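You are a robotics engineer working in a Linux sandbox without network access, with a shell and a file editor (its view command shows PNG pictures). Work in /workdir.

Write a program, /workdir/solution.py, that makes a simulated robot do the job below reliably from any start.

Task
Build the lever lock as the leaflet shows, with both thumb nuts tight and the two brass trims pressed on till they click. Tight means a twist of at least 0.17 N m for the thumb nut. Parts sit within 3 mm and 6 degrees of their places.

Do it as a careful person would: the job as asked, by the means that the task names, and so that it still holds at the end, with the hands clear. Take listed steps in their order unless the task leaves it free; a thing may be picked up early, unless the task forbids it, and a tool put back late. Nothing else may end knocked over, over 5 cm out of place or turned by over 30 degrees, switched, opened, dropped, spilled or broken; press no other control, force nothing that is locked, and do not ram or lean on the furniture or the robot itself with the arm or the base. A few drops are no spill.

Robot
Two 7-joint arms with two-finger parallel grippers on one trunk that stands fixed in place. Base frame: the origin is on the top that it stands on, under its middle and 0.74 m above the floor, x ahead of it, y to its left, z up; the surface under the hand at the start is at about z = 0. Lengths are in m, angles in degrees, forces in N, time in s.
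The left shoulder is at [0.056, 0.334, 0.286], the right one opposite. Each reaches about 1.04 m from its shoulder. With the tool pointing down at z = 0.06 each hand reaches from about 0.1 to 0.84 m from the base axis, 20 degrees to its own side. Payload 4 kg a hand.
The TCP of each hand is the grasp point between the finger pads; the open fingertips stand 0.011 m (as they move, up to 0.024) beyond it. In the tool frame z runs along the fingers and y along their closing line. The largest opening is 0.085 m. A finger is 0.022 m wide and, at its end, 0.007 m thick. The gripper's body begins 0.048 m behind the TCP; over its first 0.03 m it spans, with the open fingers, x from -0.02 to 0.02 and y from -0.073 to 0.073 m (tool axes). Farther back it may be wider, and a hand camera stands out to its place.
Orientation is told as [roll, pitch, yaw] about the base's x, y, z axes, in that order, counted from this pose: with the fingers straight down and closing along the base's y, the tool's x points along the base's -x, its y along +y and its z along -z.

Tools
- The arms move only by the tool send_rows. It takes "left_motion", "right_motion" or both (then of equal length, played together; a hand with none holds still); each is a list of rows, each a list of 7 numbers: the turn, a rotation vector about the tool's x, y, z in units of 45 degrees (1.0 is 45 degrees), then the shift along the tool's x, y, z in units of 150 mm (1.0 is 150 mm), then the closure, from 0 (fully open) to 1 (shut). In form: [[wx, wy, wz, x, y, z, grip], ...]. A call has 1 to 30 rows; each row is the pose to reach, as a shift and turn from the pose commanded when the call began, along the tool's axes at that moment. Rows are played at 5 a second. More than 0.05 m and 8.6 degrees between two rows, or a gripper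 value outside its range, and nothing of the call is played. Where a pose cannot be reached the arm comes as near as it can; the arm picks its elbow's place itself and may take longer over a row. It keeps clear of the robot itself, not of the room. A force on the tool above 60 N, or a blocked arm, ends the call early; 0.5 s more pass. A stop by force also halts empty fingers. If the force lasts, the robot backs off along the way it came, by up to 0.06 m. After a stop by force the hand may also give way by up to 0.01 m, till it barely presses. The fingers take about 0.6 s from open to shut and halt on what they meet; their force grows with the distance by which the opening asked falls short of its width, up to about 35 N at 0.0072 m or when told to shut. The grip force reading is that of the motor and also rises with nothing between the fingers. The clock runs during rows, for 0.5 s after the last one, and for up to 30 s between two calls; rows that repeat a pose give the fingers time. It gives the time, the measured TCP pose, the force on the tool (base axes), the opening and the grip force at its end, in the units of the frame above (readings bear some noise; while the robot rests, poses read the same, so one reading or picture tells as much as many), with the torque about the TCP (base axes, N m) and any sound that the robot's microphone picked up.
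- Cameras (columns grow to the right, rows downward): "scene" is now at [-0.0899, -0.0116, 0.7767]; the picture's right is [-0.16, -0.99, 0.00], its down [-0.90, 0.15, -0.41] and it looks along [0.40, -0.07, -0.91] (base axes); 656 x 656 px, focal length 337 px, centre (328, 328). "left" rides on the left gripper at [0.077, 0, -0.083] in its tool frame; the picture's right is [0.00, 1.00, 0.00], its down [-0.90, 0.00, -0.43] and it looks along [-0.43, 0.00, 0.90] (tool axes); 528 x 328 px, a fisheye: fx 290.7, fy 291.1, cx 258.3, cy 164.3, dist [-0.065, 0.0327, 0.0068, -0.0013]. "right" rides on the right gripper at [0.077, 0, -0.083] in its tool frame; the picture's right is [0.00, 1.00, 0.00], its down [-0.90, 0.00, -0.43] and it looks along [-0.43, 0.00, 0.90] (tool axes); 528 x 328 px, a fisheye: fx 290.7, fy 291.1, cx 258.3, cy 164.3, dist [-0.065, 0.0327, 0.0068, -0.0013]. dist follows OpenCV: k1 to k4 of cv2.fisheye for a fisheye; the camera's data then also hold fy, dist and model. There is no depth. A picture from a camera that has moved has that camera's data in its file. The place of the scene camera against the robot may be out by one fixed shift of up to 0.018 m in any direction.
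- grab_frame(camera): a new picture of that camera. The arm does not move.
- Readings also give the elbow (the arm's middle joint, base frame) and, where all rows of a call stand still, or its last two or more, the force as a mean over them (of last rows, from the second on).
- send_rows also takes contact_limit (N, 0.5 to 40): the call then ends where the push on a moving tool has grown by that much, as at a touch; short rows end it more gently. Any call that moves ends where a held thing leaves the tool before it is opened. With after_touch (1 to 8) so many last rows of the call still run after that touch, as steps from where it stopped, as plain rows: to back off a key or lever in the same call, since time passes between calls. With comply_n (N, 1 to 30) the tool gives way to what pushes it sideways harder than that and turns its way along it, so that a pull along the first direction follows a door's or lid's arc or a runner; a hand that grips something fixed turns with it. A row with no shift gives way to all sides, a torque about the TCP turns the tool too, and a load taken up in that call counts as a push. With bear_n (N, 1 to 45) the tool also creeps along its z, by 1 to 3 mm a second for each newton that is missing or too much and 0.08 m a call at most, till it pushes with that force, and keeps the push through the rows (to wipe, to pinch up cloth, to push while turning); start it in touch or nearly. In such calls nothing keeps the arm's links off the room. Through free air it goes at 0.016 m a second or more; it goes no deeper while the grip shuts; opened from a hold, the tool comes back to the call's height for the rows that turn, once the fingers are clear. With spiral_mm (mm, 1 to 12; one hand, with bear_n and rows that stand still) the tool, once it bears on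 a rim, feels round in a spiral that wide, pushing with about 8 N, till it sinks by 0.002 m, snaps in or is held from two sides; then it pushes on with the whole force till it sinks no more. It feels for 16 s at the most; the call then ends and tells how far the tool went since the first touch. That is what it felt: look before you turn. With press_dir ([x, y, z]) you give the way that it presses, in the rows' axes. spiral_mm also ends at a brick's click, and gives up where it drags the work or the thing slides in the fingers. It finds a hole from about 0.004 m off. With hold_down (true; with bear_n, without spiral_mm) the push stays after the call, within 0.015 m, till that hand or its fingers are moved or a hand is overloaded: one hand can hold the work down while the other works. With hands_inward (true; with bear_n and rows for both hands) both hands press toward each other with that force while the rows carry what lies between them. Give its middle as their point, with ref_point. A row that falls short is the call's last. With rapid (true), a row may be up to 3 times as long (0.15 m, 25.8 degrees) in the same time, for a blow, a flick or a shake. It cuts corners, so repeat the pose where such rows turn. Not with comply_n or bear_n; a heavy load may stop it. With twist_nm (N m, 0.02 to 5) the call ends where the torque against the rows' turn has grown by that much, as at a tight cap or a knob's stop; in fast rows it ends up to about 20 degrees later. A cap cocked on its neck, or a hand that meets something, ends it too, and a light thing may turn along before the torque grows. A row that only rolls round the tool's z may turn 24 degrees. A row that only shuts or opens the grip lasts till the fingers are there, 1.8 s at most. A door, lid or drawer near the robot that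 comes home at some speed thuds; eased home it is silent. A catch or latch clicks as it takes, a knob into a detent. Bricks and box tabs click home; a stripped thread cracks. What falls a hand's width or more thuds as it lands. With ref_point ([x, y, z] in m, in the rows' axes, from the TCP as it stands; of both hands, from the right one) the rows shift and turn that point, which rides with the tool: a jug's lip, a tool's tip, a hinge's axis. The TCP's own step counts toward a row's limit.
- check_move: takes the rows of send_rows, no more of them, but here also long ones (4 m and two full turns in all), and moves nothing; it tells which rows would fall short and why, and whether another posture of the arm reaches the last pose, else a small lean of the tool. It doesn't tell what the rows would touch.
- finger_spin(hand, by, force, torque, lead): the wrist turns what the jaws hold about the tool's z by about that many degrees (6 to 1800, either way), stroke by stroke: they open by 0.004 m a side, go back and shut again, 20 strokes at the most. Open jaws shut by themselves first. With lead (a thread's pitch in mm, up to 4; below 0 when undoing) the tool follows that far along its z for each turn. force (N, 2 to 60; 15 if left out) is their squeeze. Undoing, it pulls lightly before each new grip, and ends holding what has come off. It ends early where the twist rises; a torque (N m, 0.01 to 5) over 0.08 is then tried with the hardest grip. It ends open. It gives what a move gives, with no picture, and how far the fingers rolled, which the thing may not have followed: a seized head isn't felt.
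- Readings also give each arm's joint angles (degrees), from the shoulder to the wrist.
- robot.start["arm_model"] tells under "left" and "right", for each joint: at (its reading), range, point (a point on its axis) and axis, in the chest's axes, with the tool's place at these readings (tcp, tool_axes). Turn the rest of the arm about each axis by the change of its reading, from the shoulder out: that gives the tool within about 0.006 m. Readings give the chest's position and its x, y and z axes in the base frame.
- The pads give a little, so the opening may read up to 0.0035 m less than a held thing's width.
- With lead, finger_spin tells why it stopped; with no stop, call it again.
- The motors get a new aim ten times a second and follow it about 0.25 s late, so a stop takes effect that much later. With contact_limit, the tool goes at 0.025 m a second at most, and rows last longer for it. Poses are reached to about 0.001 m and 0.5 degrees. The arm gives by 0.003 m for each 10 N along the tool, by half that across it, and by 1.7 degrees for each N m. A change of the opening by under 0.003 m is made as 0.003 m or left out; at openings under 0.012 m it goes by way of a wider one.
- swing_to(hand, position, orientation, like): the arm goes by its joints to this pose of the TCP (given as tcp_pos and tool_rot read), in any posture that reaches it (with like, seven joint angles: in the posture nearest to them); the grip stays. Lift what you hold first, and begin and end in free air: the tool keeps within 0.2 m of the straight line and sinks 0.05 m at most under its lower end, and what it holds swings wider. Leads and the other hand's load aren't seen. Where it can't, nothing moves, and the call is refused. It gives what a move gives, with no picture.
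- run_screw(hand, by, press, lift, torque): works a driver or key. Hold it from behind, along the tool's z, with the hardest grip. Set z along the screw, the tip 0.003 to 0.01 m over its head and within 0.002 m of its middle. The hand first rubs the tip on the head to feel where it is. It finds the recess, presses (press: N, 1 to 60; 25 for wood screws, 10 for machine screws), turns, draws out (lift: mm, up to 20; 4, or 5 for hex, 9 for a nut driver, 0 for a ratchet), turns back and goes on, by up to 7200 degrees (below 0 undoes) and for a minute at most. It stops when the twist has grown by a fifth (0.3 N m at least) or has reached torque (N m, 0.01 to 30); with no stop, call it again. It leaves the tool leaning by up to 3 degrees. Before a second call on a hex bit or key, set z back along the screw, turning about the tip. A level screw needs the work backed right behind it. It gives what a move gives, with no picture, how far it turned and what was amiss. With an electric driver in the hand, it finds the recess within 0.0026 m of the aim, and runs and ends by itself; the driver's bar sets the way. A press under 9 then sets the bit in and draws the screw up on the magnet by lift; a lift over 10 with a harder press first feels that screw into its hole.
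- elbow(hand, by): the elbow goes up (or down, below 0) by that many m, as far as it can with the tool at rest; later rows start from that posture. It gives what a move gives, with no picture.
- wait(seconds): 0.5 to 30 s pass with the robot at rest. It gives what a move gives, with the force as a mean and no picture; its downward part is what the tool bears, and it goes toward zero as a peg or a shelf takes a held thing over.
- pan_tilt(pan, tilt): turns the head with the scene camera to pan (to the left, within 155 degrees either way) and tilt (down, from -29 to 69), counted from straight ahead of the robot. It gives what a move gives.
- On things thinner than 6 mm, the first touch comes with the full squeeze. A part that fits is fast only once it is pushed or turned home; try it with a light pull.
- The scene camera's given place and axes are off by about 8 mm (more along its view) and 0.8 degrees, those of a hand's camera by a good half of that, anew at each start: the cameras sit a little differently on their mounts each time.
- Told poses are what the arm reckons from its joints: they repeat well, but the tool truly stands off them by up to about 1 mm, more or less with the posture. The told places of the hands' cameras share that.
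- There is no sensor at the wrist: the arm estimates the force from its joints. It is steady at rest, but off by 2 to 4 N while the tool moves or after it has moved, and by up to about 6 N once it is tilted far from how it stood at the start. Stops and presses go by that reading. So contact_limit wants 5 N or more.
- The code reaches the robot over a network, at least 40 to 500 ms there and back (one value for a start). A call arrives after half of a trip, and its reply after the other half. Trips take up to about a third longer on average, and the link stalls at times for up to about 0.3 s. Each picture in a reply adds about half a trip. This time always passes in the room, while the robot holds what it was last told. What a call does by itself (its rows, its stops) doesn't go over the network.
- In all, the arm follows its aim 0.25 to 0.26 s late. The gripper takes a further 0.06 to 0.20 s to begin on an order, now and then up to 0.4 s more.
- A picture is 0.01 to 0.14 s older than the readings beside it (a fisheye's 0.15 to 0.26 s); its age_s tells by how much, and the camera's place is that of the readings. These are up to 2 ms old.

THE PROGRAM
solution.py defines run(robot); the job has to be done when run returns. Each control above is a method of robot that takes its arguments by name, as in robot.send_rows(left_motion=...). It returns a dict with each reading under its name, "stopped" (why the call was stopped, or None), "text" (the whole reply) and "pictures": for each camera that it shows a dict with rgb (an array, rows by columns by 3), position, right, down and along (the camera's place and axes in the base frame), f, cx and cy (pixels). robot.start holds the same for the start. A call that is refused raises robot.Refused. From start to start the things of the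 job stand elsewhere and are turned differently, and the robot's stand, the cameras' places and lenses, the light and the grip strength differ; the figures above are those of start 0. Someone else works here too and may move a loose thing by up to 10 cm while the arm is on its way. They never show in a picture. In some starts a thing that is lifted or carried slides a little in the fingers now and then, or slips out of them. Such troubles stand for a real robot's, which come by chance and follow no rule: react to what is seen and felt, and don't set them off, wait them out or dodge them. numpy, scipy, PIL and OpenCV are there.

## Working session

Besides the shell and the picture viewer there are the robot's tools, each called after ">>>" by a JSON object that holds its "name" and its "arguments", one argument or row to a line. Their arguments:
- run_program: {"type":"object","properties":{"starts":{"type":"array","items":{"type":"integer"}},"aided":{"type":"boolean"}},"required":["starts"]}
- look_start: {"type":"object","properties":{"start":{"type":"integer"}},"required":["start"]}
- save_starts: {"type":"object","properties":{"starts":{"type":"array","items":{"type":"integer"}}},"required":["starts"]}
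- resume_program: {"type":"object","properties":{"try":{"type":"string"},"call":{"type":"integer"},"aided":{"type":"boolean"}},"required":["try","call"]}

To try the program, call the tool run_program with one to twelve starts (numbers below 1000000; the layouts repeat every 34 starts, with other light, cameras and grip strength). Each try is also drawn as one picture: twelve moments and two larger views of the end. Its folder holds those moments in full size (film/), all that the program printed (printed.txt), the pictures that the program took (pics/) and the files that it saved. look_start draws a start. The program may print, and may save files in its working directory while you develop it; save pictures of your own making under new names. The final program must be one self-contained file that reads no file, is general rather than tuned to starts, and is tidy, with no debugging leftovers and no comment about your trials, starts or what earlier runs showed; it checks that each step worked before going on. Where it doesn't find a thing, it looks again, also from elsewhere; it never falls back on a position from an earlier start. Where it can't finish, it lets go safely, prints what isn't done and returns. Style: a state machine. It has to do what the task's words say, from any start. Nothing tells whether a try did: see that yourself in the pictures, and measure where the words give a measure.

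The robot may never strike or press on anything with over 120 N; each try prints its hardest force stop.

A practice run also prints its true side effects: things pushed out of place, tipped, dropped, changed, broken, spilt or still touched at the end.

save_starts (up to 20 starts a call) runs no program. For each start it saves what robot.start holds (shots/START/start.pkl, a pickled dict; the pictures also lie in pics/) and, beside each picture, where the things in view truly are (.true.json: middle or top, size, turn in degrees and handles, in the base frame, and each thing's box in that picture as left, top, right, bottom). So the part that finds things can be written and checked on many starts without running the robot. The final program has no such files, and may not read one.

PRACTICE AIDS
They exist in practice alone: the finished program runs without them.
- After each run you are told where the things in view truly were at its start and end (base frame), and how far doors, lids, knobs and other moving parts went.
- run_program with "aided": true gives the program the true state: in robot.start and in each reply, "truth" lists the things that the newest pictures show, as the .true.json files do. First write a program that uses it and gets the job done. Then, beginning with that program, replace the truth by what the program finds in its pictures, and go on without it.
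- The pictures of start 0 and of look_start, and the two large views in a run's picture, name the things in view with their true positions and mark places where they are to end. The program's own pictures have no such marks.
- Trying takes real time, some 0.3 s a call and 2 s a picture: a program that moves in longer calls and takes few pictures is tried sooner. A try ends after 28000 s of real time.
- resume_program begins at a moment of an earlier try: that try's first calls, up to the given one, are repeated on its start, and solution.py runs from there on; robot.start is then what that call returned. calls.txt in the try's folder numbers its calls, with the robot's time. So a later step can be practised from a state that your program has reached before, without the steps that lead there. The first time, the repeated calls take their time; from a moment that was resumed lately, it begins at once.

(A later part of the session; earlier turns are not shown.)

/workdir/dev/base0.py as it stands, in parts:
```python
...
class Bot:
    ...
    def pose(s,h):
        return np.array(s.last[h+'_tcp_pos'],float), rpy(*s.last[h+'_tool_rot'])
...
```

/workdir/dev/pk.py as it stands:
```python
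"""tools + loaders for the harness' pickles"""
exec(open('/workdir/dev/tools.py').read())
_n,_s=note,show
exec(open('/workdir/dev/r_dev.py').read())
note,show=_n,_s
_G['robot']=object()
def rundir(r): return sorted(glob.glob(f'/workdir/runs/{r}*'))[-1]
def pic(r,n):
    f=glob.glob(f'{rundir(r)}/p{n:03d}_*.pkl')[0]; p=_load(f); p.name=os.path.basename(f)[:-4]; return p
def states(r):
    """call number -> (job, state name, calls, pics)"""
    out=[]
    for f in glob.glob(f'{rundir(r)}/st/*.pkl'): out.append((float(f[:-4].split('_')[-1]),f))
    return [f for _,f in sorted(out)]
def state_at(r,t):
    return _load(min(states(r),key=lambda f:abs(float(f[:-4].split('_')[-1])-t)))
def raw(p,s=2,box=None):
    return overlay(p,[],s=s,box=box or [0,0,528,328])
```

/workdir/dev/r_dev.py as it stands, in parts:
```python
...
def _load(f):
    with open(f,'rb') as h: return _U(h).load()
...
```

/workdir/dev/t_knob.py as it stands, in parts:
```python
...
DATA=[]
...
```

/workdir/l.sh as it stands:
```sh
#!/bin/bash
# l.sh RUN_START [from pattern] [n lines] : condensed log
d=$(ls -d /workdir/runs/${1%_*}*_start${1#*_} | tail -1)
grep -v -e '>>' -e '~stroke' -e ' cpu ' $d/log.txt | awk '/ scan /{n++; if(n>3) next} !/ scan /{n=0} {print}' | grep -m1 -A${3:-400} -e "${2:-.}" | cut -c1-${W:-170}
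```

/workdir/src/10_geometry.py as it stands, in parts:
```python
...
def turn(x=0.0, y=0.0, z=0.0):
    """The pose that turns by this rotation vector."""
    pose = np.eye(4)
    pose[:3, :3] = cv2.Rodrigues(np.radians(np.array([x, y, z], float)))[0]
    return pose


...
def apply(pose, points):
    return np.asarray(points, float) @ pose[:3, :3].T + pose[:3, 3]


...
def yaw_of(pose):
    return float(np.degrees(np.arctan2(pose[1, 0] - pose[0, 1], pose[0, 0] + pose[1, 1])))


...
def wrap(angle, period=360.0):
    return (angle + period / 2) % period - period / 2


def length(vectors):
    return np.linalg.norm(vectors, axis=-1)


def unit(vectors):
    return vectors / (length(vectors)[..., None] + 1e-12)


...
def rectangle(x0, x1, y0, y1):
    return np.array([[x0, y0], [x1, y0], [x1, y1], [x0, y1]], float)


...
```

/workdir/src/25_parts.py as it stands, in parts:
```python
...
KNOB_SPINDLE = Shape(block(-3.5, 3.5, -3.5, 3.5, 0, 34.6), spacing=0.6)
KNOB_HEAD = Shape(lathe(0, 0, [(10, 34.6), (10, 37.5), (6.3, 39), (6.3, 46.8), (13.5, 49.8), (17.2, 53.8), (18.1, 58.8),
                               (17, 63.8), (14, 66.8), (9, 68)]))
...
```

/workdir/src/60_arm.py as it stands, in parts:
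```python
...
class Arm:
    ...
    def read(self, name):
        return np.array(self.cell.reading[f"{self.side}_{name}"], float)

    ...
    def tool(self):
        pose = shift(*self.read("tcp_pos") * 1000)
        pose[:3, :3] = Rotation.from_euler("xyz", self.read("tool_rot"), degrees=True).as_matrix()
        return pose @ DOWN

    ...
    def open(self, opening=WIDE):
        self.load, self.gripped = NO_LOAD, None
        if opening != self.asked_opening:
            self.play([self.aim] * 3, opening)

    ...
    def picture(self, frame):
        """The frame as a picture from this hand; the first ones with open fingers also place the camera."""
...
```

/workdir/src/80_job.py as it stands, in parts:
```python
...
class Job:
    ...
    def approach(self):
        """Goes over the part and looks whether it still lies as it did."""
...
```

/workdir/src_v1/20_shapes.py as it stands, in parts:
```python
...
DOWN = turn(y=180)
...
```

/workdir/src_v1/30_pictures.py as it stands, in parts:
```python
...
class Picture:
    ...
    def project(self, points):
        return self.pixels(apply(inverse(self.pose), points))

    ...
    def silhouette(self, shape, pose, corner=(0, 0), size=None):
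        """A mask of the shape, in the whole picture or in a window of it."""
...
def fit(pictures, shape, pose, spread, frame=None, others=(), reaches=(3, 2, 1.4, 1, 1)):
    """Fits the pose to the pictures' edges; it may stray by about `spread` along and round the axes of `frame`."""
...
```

View /workdir/v/a.png

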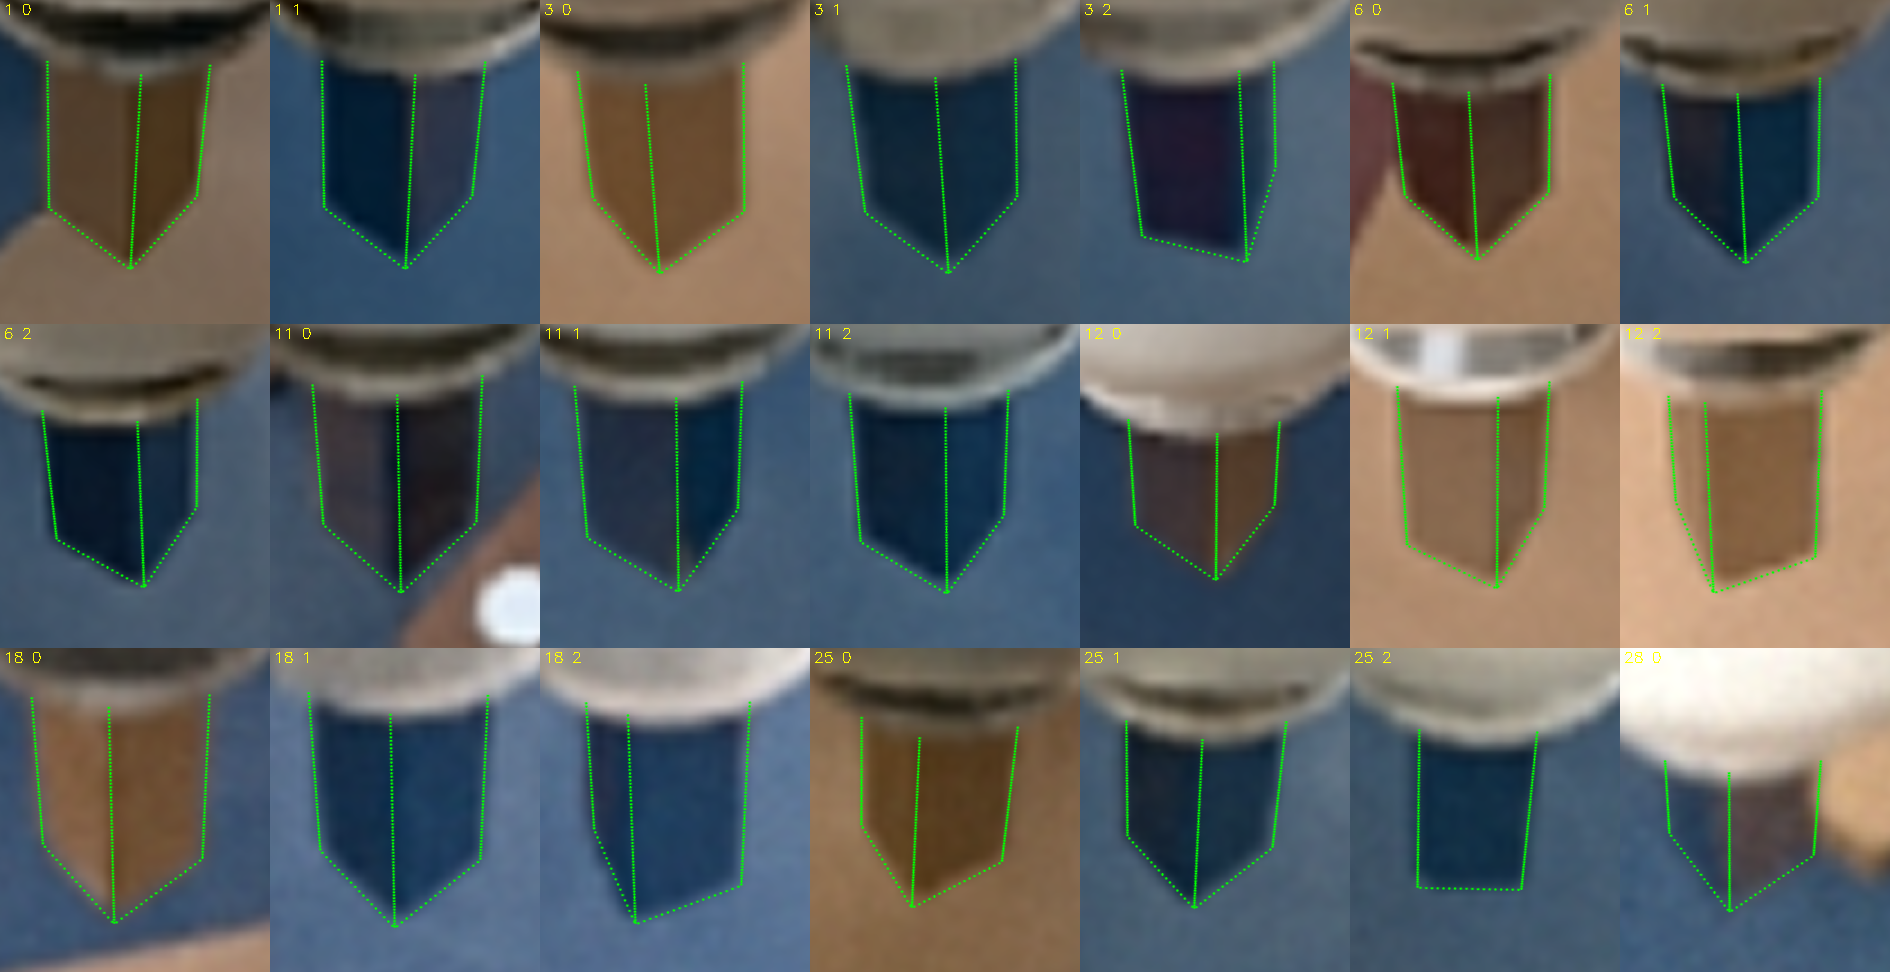

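```bash
cd /workdir; cat > dev/tmp.py <<'E'
__name__='x'
exec(open('/workdir/dev/t_knob.py').read())
from scipy.optimize import least_squares
from scipy.special import expit, logsumexp
def see_spindle(picture, pose, soft=1.0, blur=0.5, half=3.6, gamma=1.0, faces=True):
    rows, columns = np.nonzero((cv2.dilate(picture.silhouette(KNOB_SPINDLE, pose), None, iterations=4) >
                                cv2.dilate(picture.silhouette(KNOB_HEAD, pose), None, iterations=2)))
    pixels, colours = np.c_[columns, rows], 255*(picture.image[rows, columns]/255)**gamma
    def misfit(values):
        turned = pose @ turn(z=values[0])
        square = apply(turned, np.c_[rectangle(-half, half, -half, half), np.zeros(4)])
        square = np.roll(square, 1 - np.argmin(length(square - picture.eye)), 0)[:3]
        low, high = picture.project(square) + values[1:3], picture.project(square + 10 * pose[:3, 2]) + values[1:3]
        starts, ends = np.array([high[0], low[0], low[1], low[2], low[1]]), np.array([low[0], low[1], low[2], high[2], high[1]])
        normals = unit(ends - starts)[:, ::-1] * (-1, 1)
        gaps = pixels @ normals.T - np.sum(starts * normals, 1)
        inside, side = expit((values[3] - soft*logsumexp(gaps[:, :4]/soft, 1)) / blur), expit(gaps[:, 4] / blur)
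        basis = np.c_[np.ones(len(pixels)), pixels - low[1], inside, inside * side*faces]
        return (colours - basis @ np.linalg.lstsq(basis, colours, rcond=None)[0]).ravel()
    fits = [least_squares(misfit, [yaw, 0, 0, 0], x_scale=[5, 1, 1, 1], loss='soft_l1', f_scale=4, max_nfev=15, diff_step=None) for yaw in (-30, 0, 30)]
    best = min(fits, key=lambda f: f.cost)
    flat = np.abs(colours - np.median(colours, 0)).mean()
    return pose @ turn(z=best.x[0]), np.abs(best.fun).mean() / flat, best.x
for k,opt in enumerate([dict(),dict(soft=0.4),dict(soft=1.6),dict(faces=False),dict(blur=0.35),dict(gamma=2.2)]):
    t=time.time(); allm=[];alle=[];allq=[];best=[]
    for s,c,G in DATA:
        E=[];A=[]
        for d in G:
            p=d['pic']; pose=d.setdefault('fit',None)
            if pose is None: pose=d['fit']=fit([p],KNOB_HEAD,d['pose'],[1,1,1,0.5,0.5,0])
            f,a,x=see_spindle(p,pose,**opt); E.append(wrap(yaw_of(f)-d['true']['yaw'],90)); A.append(a)
        if k==0: print(s,c,'view %.0f'%wrap(yaw_of(G[0]['pic'].tool@DOWN)-G[0]['true']['yaw'],90),np.round(E,1),np.round(A,2),x[1:])
        allm.append(np.median(E)); alle+=E; allq+=A; best.append(E[np.argmin(A)])
    print(opt,'single',np.percentile(np.abs(alle),[50,80,90,95,100]),'median',np.percentile(np.abs(allm),[50,90,100]),'best',np.percentile(np.abs(best),[50,90,100]),time.time()-t)
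E
OMP_NUM_THREADS=1 python dev/tmp.py
```

```text
1 0 view 40 [-4.  -5.8 -2.7 -2.  -6.3] [0.14 0.31 0.2  0.15 0.44] [0.3  1.84 0.86]
1 1 view 41 [-0.7 -1.2 -1.7 -1.4  0.7] [0.12 0.12 0.16 0.17 0.12] [-0.16  0.45 -0.18]
3 0 view -39 [ 0.4 -1.7 -0.5 -0.8 -0.4] [0.09 0.1  0.11 0.09 0.11] [ 0.18  0.03 -0.18]
3 1 view 39 [-1.8  0.1  1.6 -0.7 -0.3] [0.12 0.12 0.11 0.12 0.1 ] [-0.57  0.52 -0.15]
3 2 view 15 [-0.  -0.6 -0.8 -0.2 -0.7] [0.1  0.09 0.11 0.1  0.12] [ 0.21  0.56 -0.05]
6 0 view 44 [-0.5 -0.3  5.5  3.4  7.4] [0.11 0.22 0.41 0.13 0.23] [0.17 0.43 0.07]
6 1 view 45 [-0.4 -0.8  0.4  1.7 -2.8] [0.13 0.13 0.14 0.16 0.15] [ 0.52 -0.03 -0.14]
6 2 view 31 [-0.8 -0.6 -1.6 -2.3 -1.1] [0.12 0.12 0.14 0.19 0.17] [ 0.26 -0.15 -0.19]
11 0 view 44 [ 1.5 -7.  -2.3 -4.1 -1.6] [0.45 0.36 0.44 0.37 0.62] [ 1.98 -3.45 -2.34]
11 1 view 33 [-2.1  2.1  2.3 -4.9 -5. ] [0.12 0.13 0.14 0.21 0.13] [-0.19 -0.23 -0.33]
11 2 view 33 [-0.5 -1.  -1.4  1.  -2.1] [0.12 0.13 0.13 0.12 0.13] [-0.26  0.5  -0.17]
12 0 view 36 [-1.7 -3.2 -0.4 -4.4 -5. ] [0.32 0.2  0.14 0.5  0.19] [-0.1  -0.32 -0.05]
12 1 view 28 [-1.3 -1.8  0.7 -2.7 -0.2] [0.21 0.17 0.13 0.43 0.18] [-0.02  0.29 -0.02]
12 2 view -21 [1.  0.2 2.1 1.7 1. ] [0.14 0.11 0.1  0.18 0.11] [0.2  0.6  0.15]
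18 0 view -39 [-3.7 -3.3  6.5 -1.  -2. ] [0.2  0.27 0.41 0.52 0.2 ] [ 0.27  0.06 -0.17]
18 1 view -41 [3.5 2.4 1.8 0.3 2.6] [0.15 0.1  0.16 0.12 0.09] [-0.19  0.27 -0.29]
18 2 view -22 [-1.1  0.1  2.3 -2.8 -2.2] [0.13 0.12 0.22 0.12 0.14] [0.74 0.58 0.19]
25 0 view -28 [-0.7  2.1  1.  -1.7  2.1] [0.15 0.16 0.16 0.13 0.22] [-0.57  1.1   0.3 ]
25 1 view -39 [ 1.4 -0.3  3.  -1.5 -0.2] [0.12 0.11 0.17 0.13 0.11] [ 0.55  0.14 -0.21]
25 2 view 2 [-5.1 -5.2  3.3  1.4  1.9] [0.15 0.13 0.22 0.12 0.13] [0.36 0.91 0.46]
28 0 view -36 [ 0.3 -5.2 -1.4  1.5 25.7] [0.26 0.62 0.21 0.44 0.44] [-0.57 -0.78 -0.18]
{} single [ 1.64  3.19  4.99  5.77 25.71] median [1.12 3.18 4.  ] best [0.83 2.76 7.05] 9.673273801803589
{'soft': 0.4} single [ 1.28  2.91  4.49  5.81 27.93] median [1.17 2.97 3.19] best [1.32 2.65 6.82] 8.811408758163452
{'soft': 1.6} single [ 1.99  4.01  5.01  6.09 25.93] median [1.46 3.85 4.82] best [1.58 3.99 7.32] 8.75492548942566
{'faces': False} single [ 1.05  2.38  4.05 10.86 43.19] median [0.53 1.82 3.39] best [ 0.58  1.74 43.19] 9.268172025680542
{'blur': 0.35} single [ 1.47  3.27  5.34  6.19 19.1 ] median [0.85 3.63 3.97] best [1.27 3.73 7.18] 8.521562099456787
{'gamma': 2.2} single [ 1.24  3.29  5.29  7.63 44.71] median [0.99 3.15 7.54] best [1.51 3.15 9.92] 9.181723594665527
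```

```bash
cd /workdir; cat > dev/tmp.py <<'E'
__name__='x'
exec(open('/workdir/dev/t_knob.py').read())
from scipy.optimize import least_squares
from scipy.special import expit
def see_spindle(picture, pose, blur=0.5, half=3.6, margin=4, keep=2, fs=4):
    near, head = (cv2.dilate(picture.silhouette(shape, pose), None, iterations=margin) for shape, margin in ((KNOB_SPINDLE, margin), (KNOB_HEAD, keep)))
    pixels, colours = np.argwhere(near > head)[:, ::-1], picture.image[near > head]
    def misfit(values):
        square = apply(pose @ turn(z=values[0]), np.c_[rectangle(-half, half, -half, half), np.zeros(4)])
        square = np.roll(square, 1 - np.argmin(length(square - picture.eye)), 0)[:3]
        outline = picture.project(np.r_[square[:1] + 10 * pose[:3, 2], square, square[2:] + 10 * pose[:3, 2]]) + values[1:3]
        normals = unit(np.diff(outline, axis=0))[:, ::-1] * (-1, 1)
        outside = (pixels @ normals.T - np.sum(outline[1:] * normals, 1)).max(1)
        basis = np.c_[np.ones(len(pixels)), pixels - outline[2], expit((values[3] - outside) / blur)]
        return (colours - basis @ np.linalg.lstsq(basis, colours, rcond=None)[0]).ravel()
    fits = [least_squares(misfit, [yaw, 0, 0, 0], x_scale=[5, 1, 1, 1], loss='soft_l1', f_scale=fs, max_nfev=15) for yaw in (-30, 0, 30)]
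    best = min(fits, key=lambda f: f.cost)
    flat = np.abs(colours - np.median(colours, 0)).mean()
    return pose @ turn(z=best.x[0]), np.abs(best.fun).mean() / flat, best.x
for k,opt in enumerate([dict(),dict(blur=0.35),dict(blur=0.7),dict(margin=3),dict(keep=3),dict(half=3.9),dict(fs=2)]):
    t=time.time(); allm=[];alle=[];allq=[];best=[]
    for s,c,G in DATA:
        E=[];A=[]
        for d in G:
            p=d['pic']; pose=d.setdefault('fit',None)
            if pose is None: pose=d['fit']=fit([p],KNOB_HEAD,d['pose'],[1,1,1,0.5,0.5,0])
            f,a,x=see_spindle(p,pose,**opt); E.append(wrap(yaw_of(f)-d['true']['yaw'],90)); A.append(a)
        if k==0: print(s,c,'view %.0f'%wrap(yaw_of(G[0]['pic'].tool@DOWN)-G[0]['true']['yaw'],90),np.round(E,1),np.round(A,2),x[1:])
        allm.append(np.median(E)); alle+=E; allq+=A; best.append(E[np.argmin(A)])
    alle=np.array(alle); allq=np.array(allq)
    print(opt,'single',np.percentile(np.abs(alle),[50,80,90,95,100]),'q<.25',(allq<.25).mean().round(2),np.percentile(np.abs(alle[allq<.25]),[50,90,100]),'median',np.percentile(np.abs(allm),[50,90,100]))
E
OMP_NUM_THREADS=1 python dev/tmp.py
```

```text
1 0 view 40 [ 0.2 -0.8 -1.5  3.4 -0.8] [0.2  0.45 0.21 0.23 0.58] [-0.28 -0.36 -0.75]
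1 1 view 41 [-0.1  1.1 33.8  0.1 16. ] [0.24 0.32 0.38 0.24 0.42] [ 1.71 -0.54 -1.97]
3 0 view -39 [-1.4 -1.6 -0.7 -0.6 -0.4] [0.1  0.09 0.11 0.1  0.12] [ 0.14  0.11 -0.29]
3 1 view 39 [-0.5  0.7  0.5 -0.4 -0. ] [0.14 0.13 0.28 0.12 0.13] [-0.5   0.63 -0.23]
3 2 view 15 [0.7 1.3 7.  1.5 1.4] [0.12 0.12 0.17 0.12 0.15] [ 0.59  0.4  -0.38]
6 0 view 44 [-0.1  0.3  4.6  1.   1.2] [0.15 0.23 0.48 0.19 0.27] [ 0.16  0.43 -0.09]
6 1 view 45 [-1.  -1.1 -0.6 -0.4 -0.4] [0.15 0.18 0.24 0.18 0.17] [ 0.4  -0.01 -0.31]
6 2 view 31 [-0.4 -1.  -1.6  1.1 -1.4] [0.15 0.16 0.22 0.22 0.18] [ 0.35 -0.11 -0.34]
11 0 view 44 [ 42.3  -1.6 -21.3 -36.2   6.1] [0.54 0.49 0.56 0.48 0.66] [-0.25 -8.95 -7.42]
11 1 view 33 [ 0.9  1.4 -1.5 -0.8  0.9] [0.16 0.21 0.14 0.51 0.25] [-0.42  0.42 -0.18]
11 2 view 33 [-1.7 -0.  29.  -0.6 -1.5] [0.15 0.16 0.32 0.15 0.18] [-0.06  0.54 -0.36]
12 0 view 36 [2.  1.5 0.  0.1 0.6] [0.36 0.34 0.23 0.57 0.4 ] [-0.72 -0.49 -0.4 ]
12 1 view 28 [ 1.9  0.7  1.5 -2.7  1.6] [0.27 0.24 0.28 0.58 0.28] [-0.23  0.51  0.05]
12 2 view -21 [ 0.9  0.7 -0.5 -1.1  1.3] [0.17 0.13 0.16 0.23 0.14] [-0.21  0.35 -0.3 ]
18 0 view -39 [ 0.9 -1.4  0.3  2.3 -1.6] [0.22 0.42 0.5  0.61 0.35] [ 0.26  0.24 -0.09]
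18 1 view -41 [ 3.   0.2 -0.1 -0.1  0.2] [0.16 0.14 0.3  0.12 0.13] [-0.05  0.31 -0.39]
18 2 view -22 [-3.  -0.8 -1.2 -1.7 -2.1] [0.15 0.15 0.36 0.14 0.14] [ 0.56  0.51 -0.03]
25 0 view -28 [ 1.3  2.4  0.5 -1.6  1.5] [0.15 0.15 0.16 0.23 0.22] [-0.39  0.54 -0.23]
25 1 view -39 [ 0.5 -0.6  1.5 -0.  -0.5] [0.19 0.14 0.21 0.14 0.13] [ 0.62  0.18 -0.36]
25 2 view 2 [-4.1  3.1  3.8  3.4  2.8] [0.17 0.13 0.24 0.13 0.14] [0.17 0.7  0.12]
28 0 view -36 [ 4.  -5.4 -0.8 -2.3 29.7] [0.3  0.65 0.28 0.56 0.49] [-0.76 -0.67 -0.15]
{} single [ 1.22  2.46  4.4  20.22 42.28] q<.25 0.67 [0.95 2.96 6.98] median [0.82 1.65 3.12]
{'blur': 0.35} single [ 1.19  2.11  4.16 15.56 42.1 ] q<.25 0.67 [0.99 2.32 6.57] median [ 0.78  1.84 12.69]
{'blur': 0.7} single [ 1.26  2.8   5.77 25.85 42.35] q<.25 0.61 [0.95 2.75 8.09] median [0.79 1.92 3.51]
{'margin': 3} single [ 1.26  2.54  4.42 18.51 42.38] q<.25 0.67 [0.96 2.88 7.28] median [0.87 1.71 3.08]
{'keep': 3} single [ 1.11  2.53  4.92 15.95 42.44] q<.25 0.67 [0.93 2.89 6.62] median [0.91 1.67 3.47]
{'half': 3.9} single [ 1.27  2.27  4.61 19.09 42.11] q<.25 0.67 [0.87 2.56 7.42] median [0.86 2.14 2.68]
{'fs': 2} single [ 1.21  2.18  4.31 20.53 43.64] q<.25 0.67 [0.91 2.59 6.68] median [0.86 1.47 2.57]
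```

```bash
cd /workdir
./l.sh 024_102 "plan" 14; cat dev/ed.py; cat > dev/tmp.py <<'E'
exec(open('/workdir/dev/pk.py').read())
ps=sorted(glob.glob(rundir('024_start102')+'/p*approach.pkl')); print(ps)
p=_load(ps[0])
cv2.imwrite('v/a.png',raw(p,2))
E
OMP_NUM_THREADS=1 python dev/tmp.py
```

```text
8 55s plan spring right 12.03 False 36.00 36.00 6.01 3.07
11 76s close look 0.71 [-3.13 0.18 -0.00] [-0.00 0.00 -3.95]
14 84s scan 60 59 []
16 88s scan 58 58 []
16 88s plan spring right 12.02 False 36.00 36.00 6.01 3.07
19 102s close look 0.69 [-4.23 1.04 0.00] [-0.00 -0.00 -3.22]
19 102s TROUBLE approach too many tries to find a way to take it

def sub(f,a,b):
    f='/workdir/src/'+[g for g in __import__('os').listdir('/workdir/src') if g.startswith(str(f))][0]
    s=open(f).read(); assert s.count(a)==1,(f,a,s.count(a)); open(f,'w').write(s.replace(a,b))
def cut(f,a,b,new):
    "replaces from the start of a up to (not including) b"
    f='/workdir/src/'+[g for g in __import__('os').listdir('/workdir/src') if g.startswith(str(f))][0]
    s=open(f).read(); assert s.count(a)==1,(f,a,s.count(a)); i=s.index(a); j=s.index(b,i+1) if b else len(s); open(f,'w').write(s[:i]+new+s[j:])
['/workdir/runs/024_start102/p005_approach.pkl', '/workdir/runs/024_start102/p008_approach.pkl']
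```

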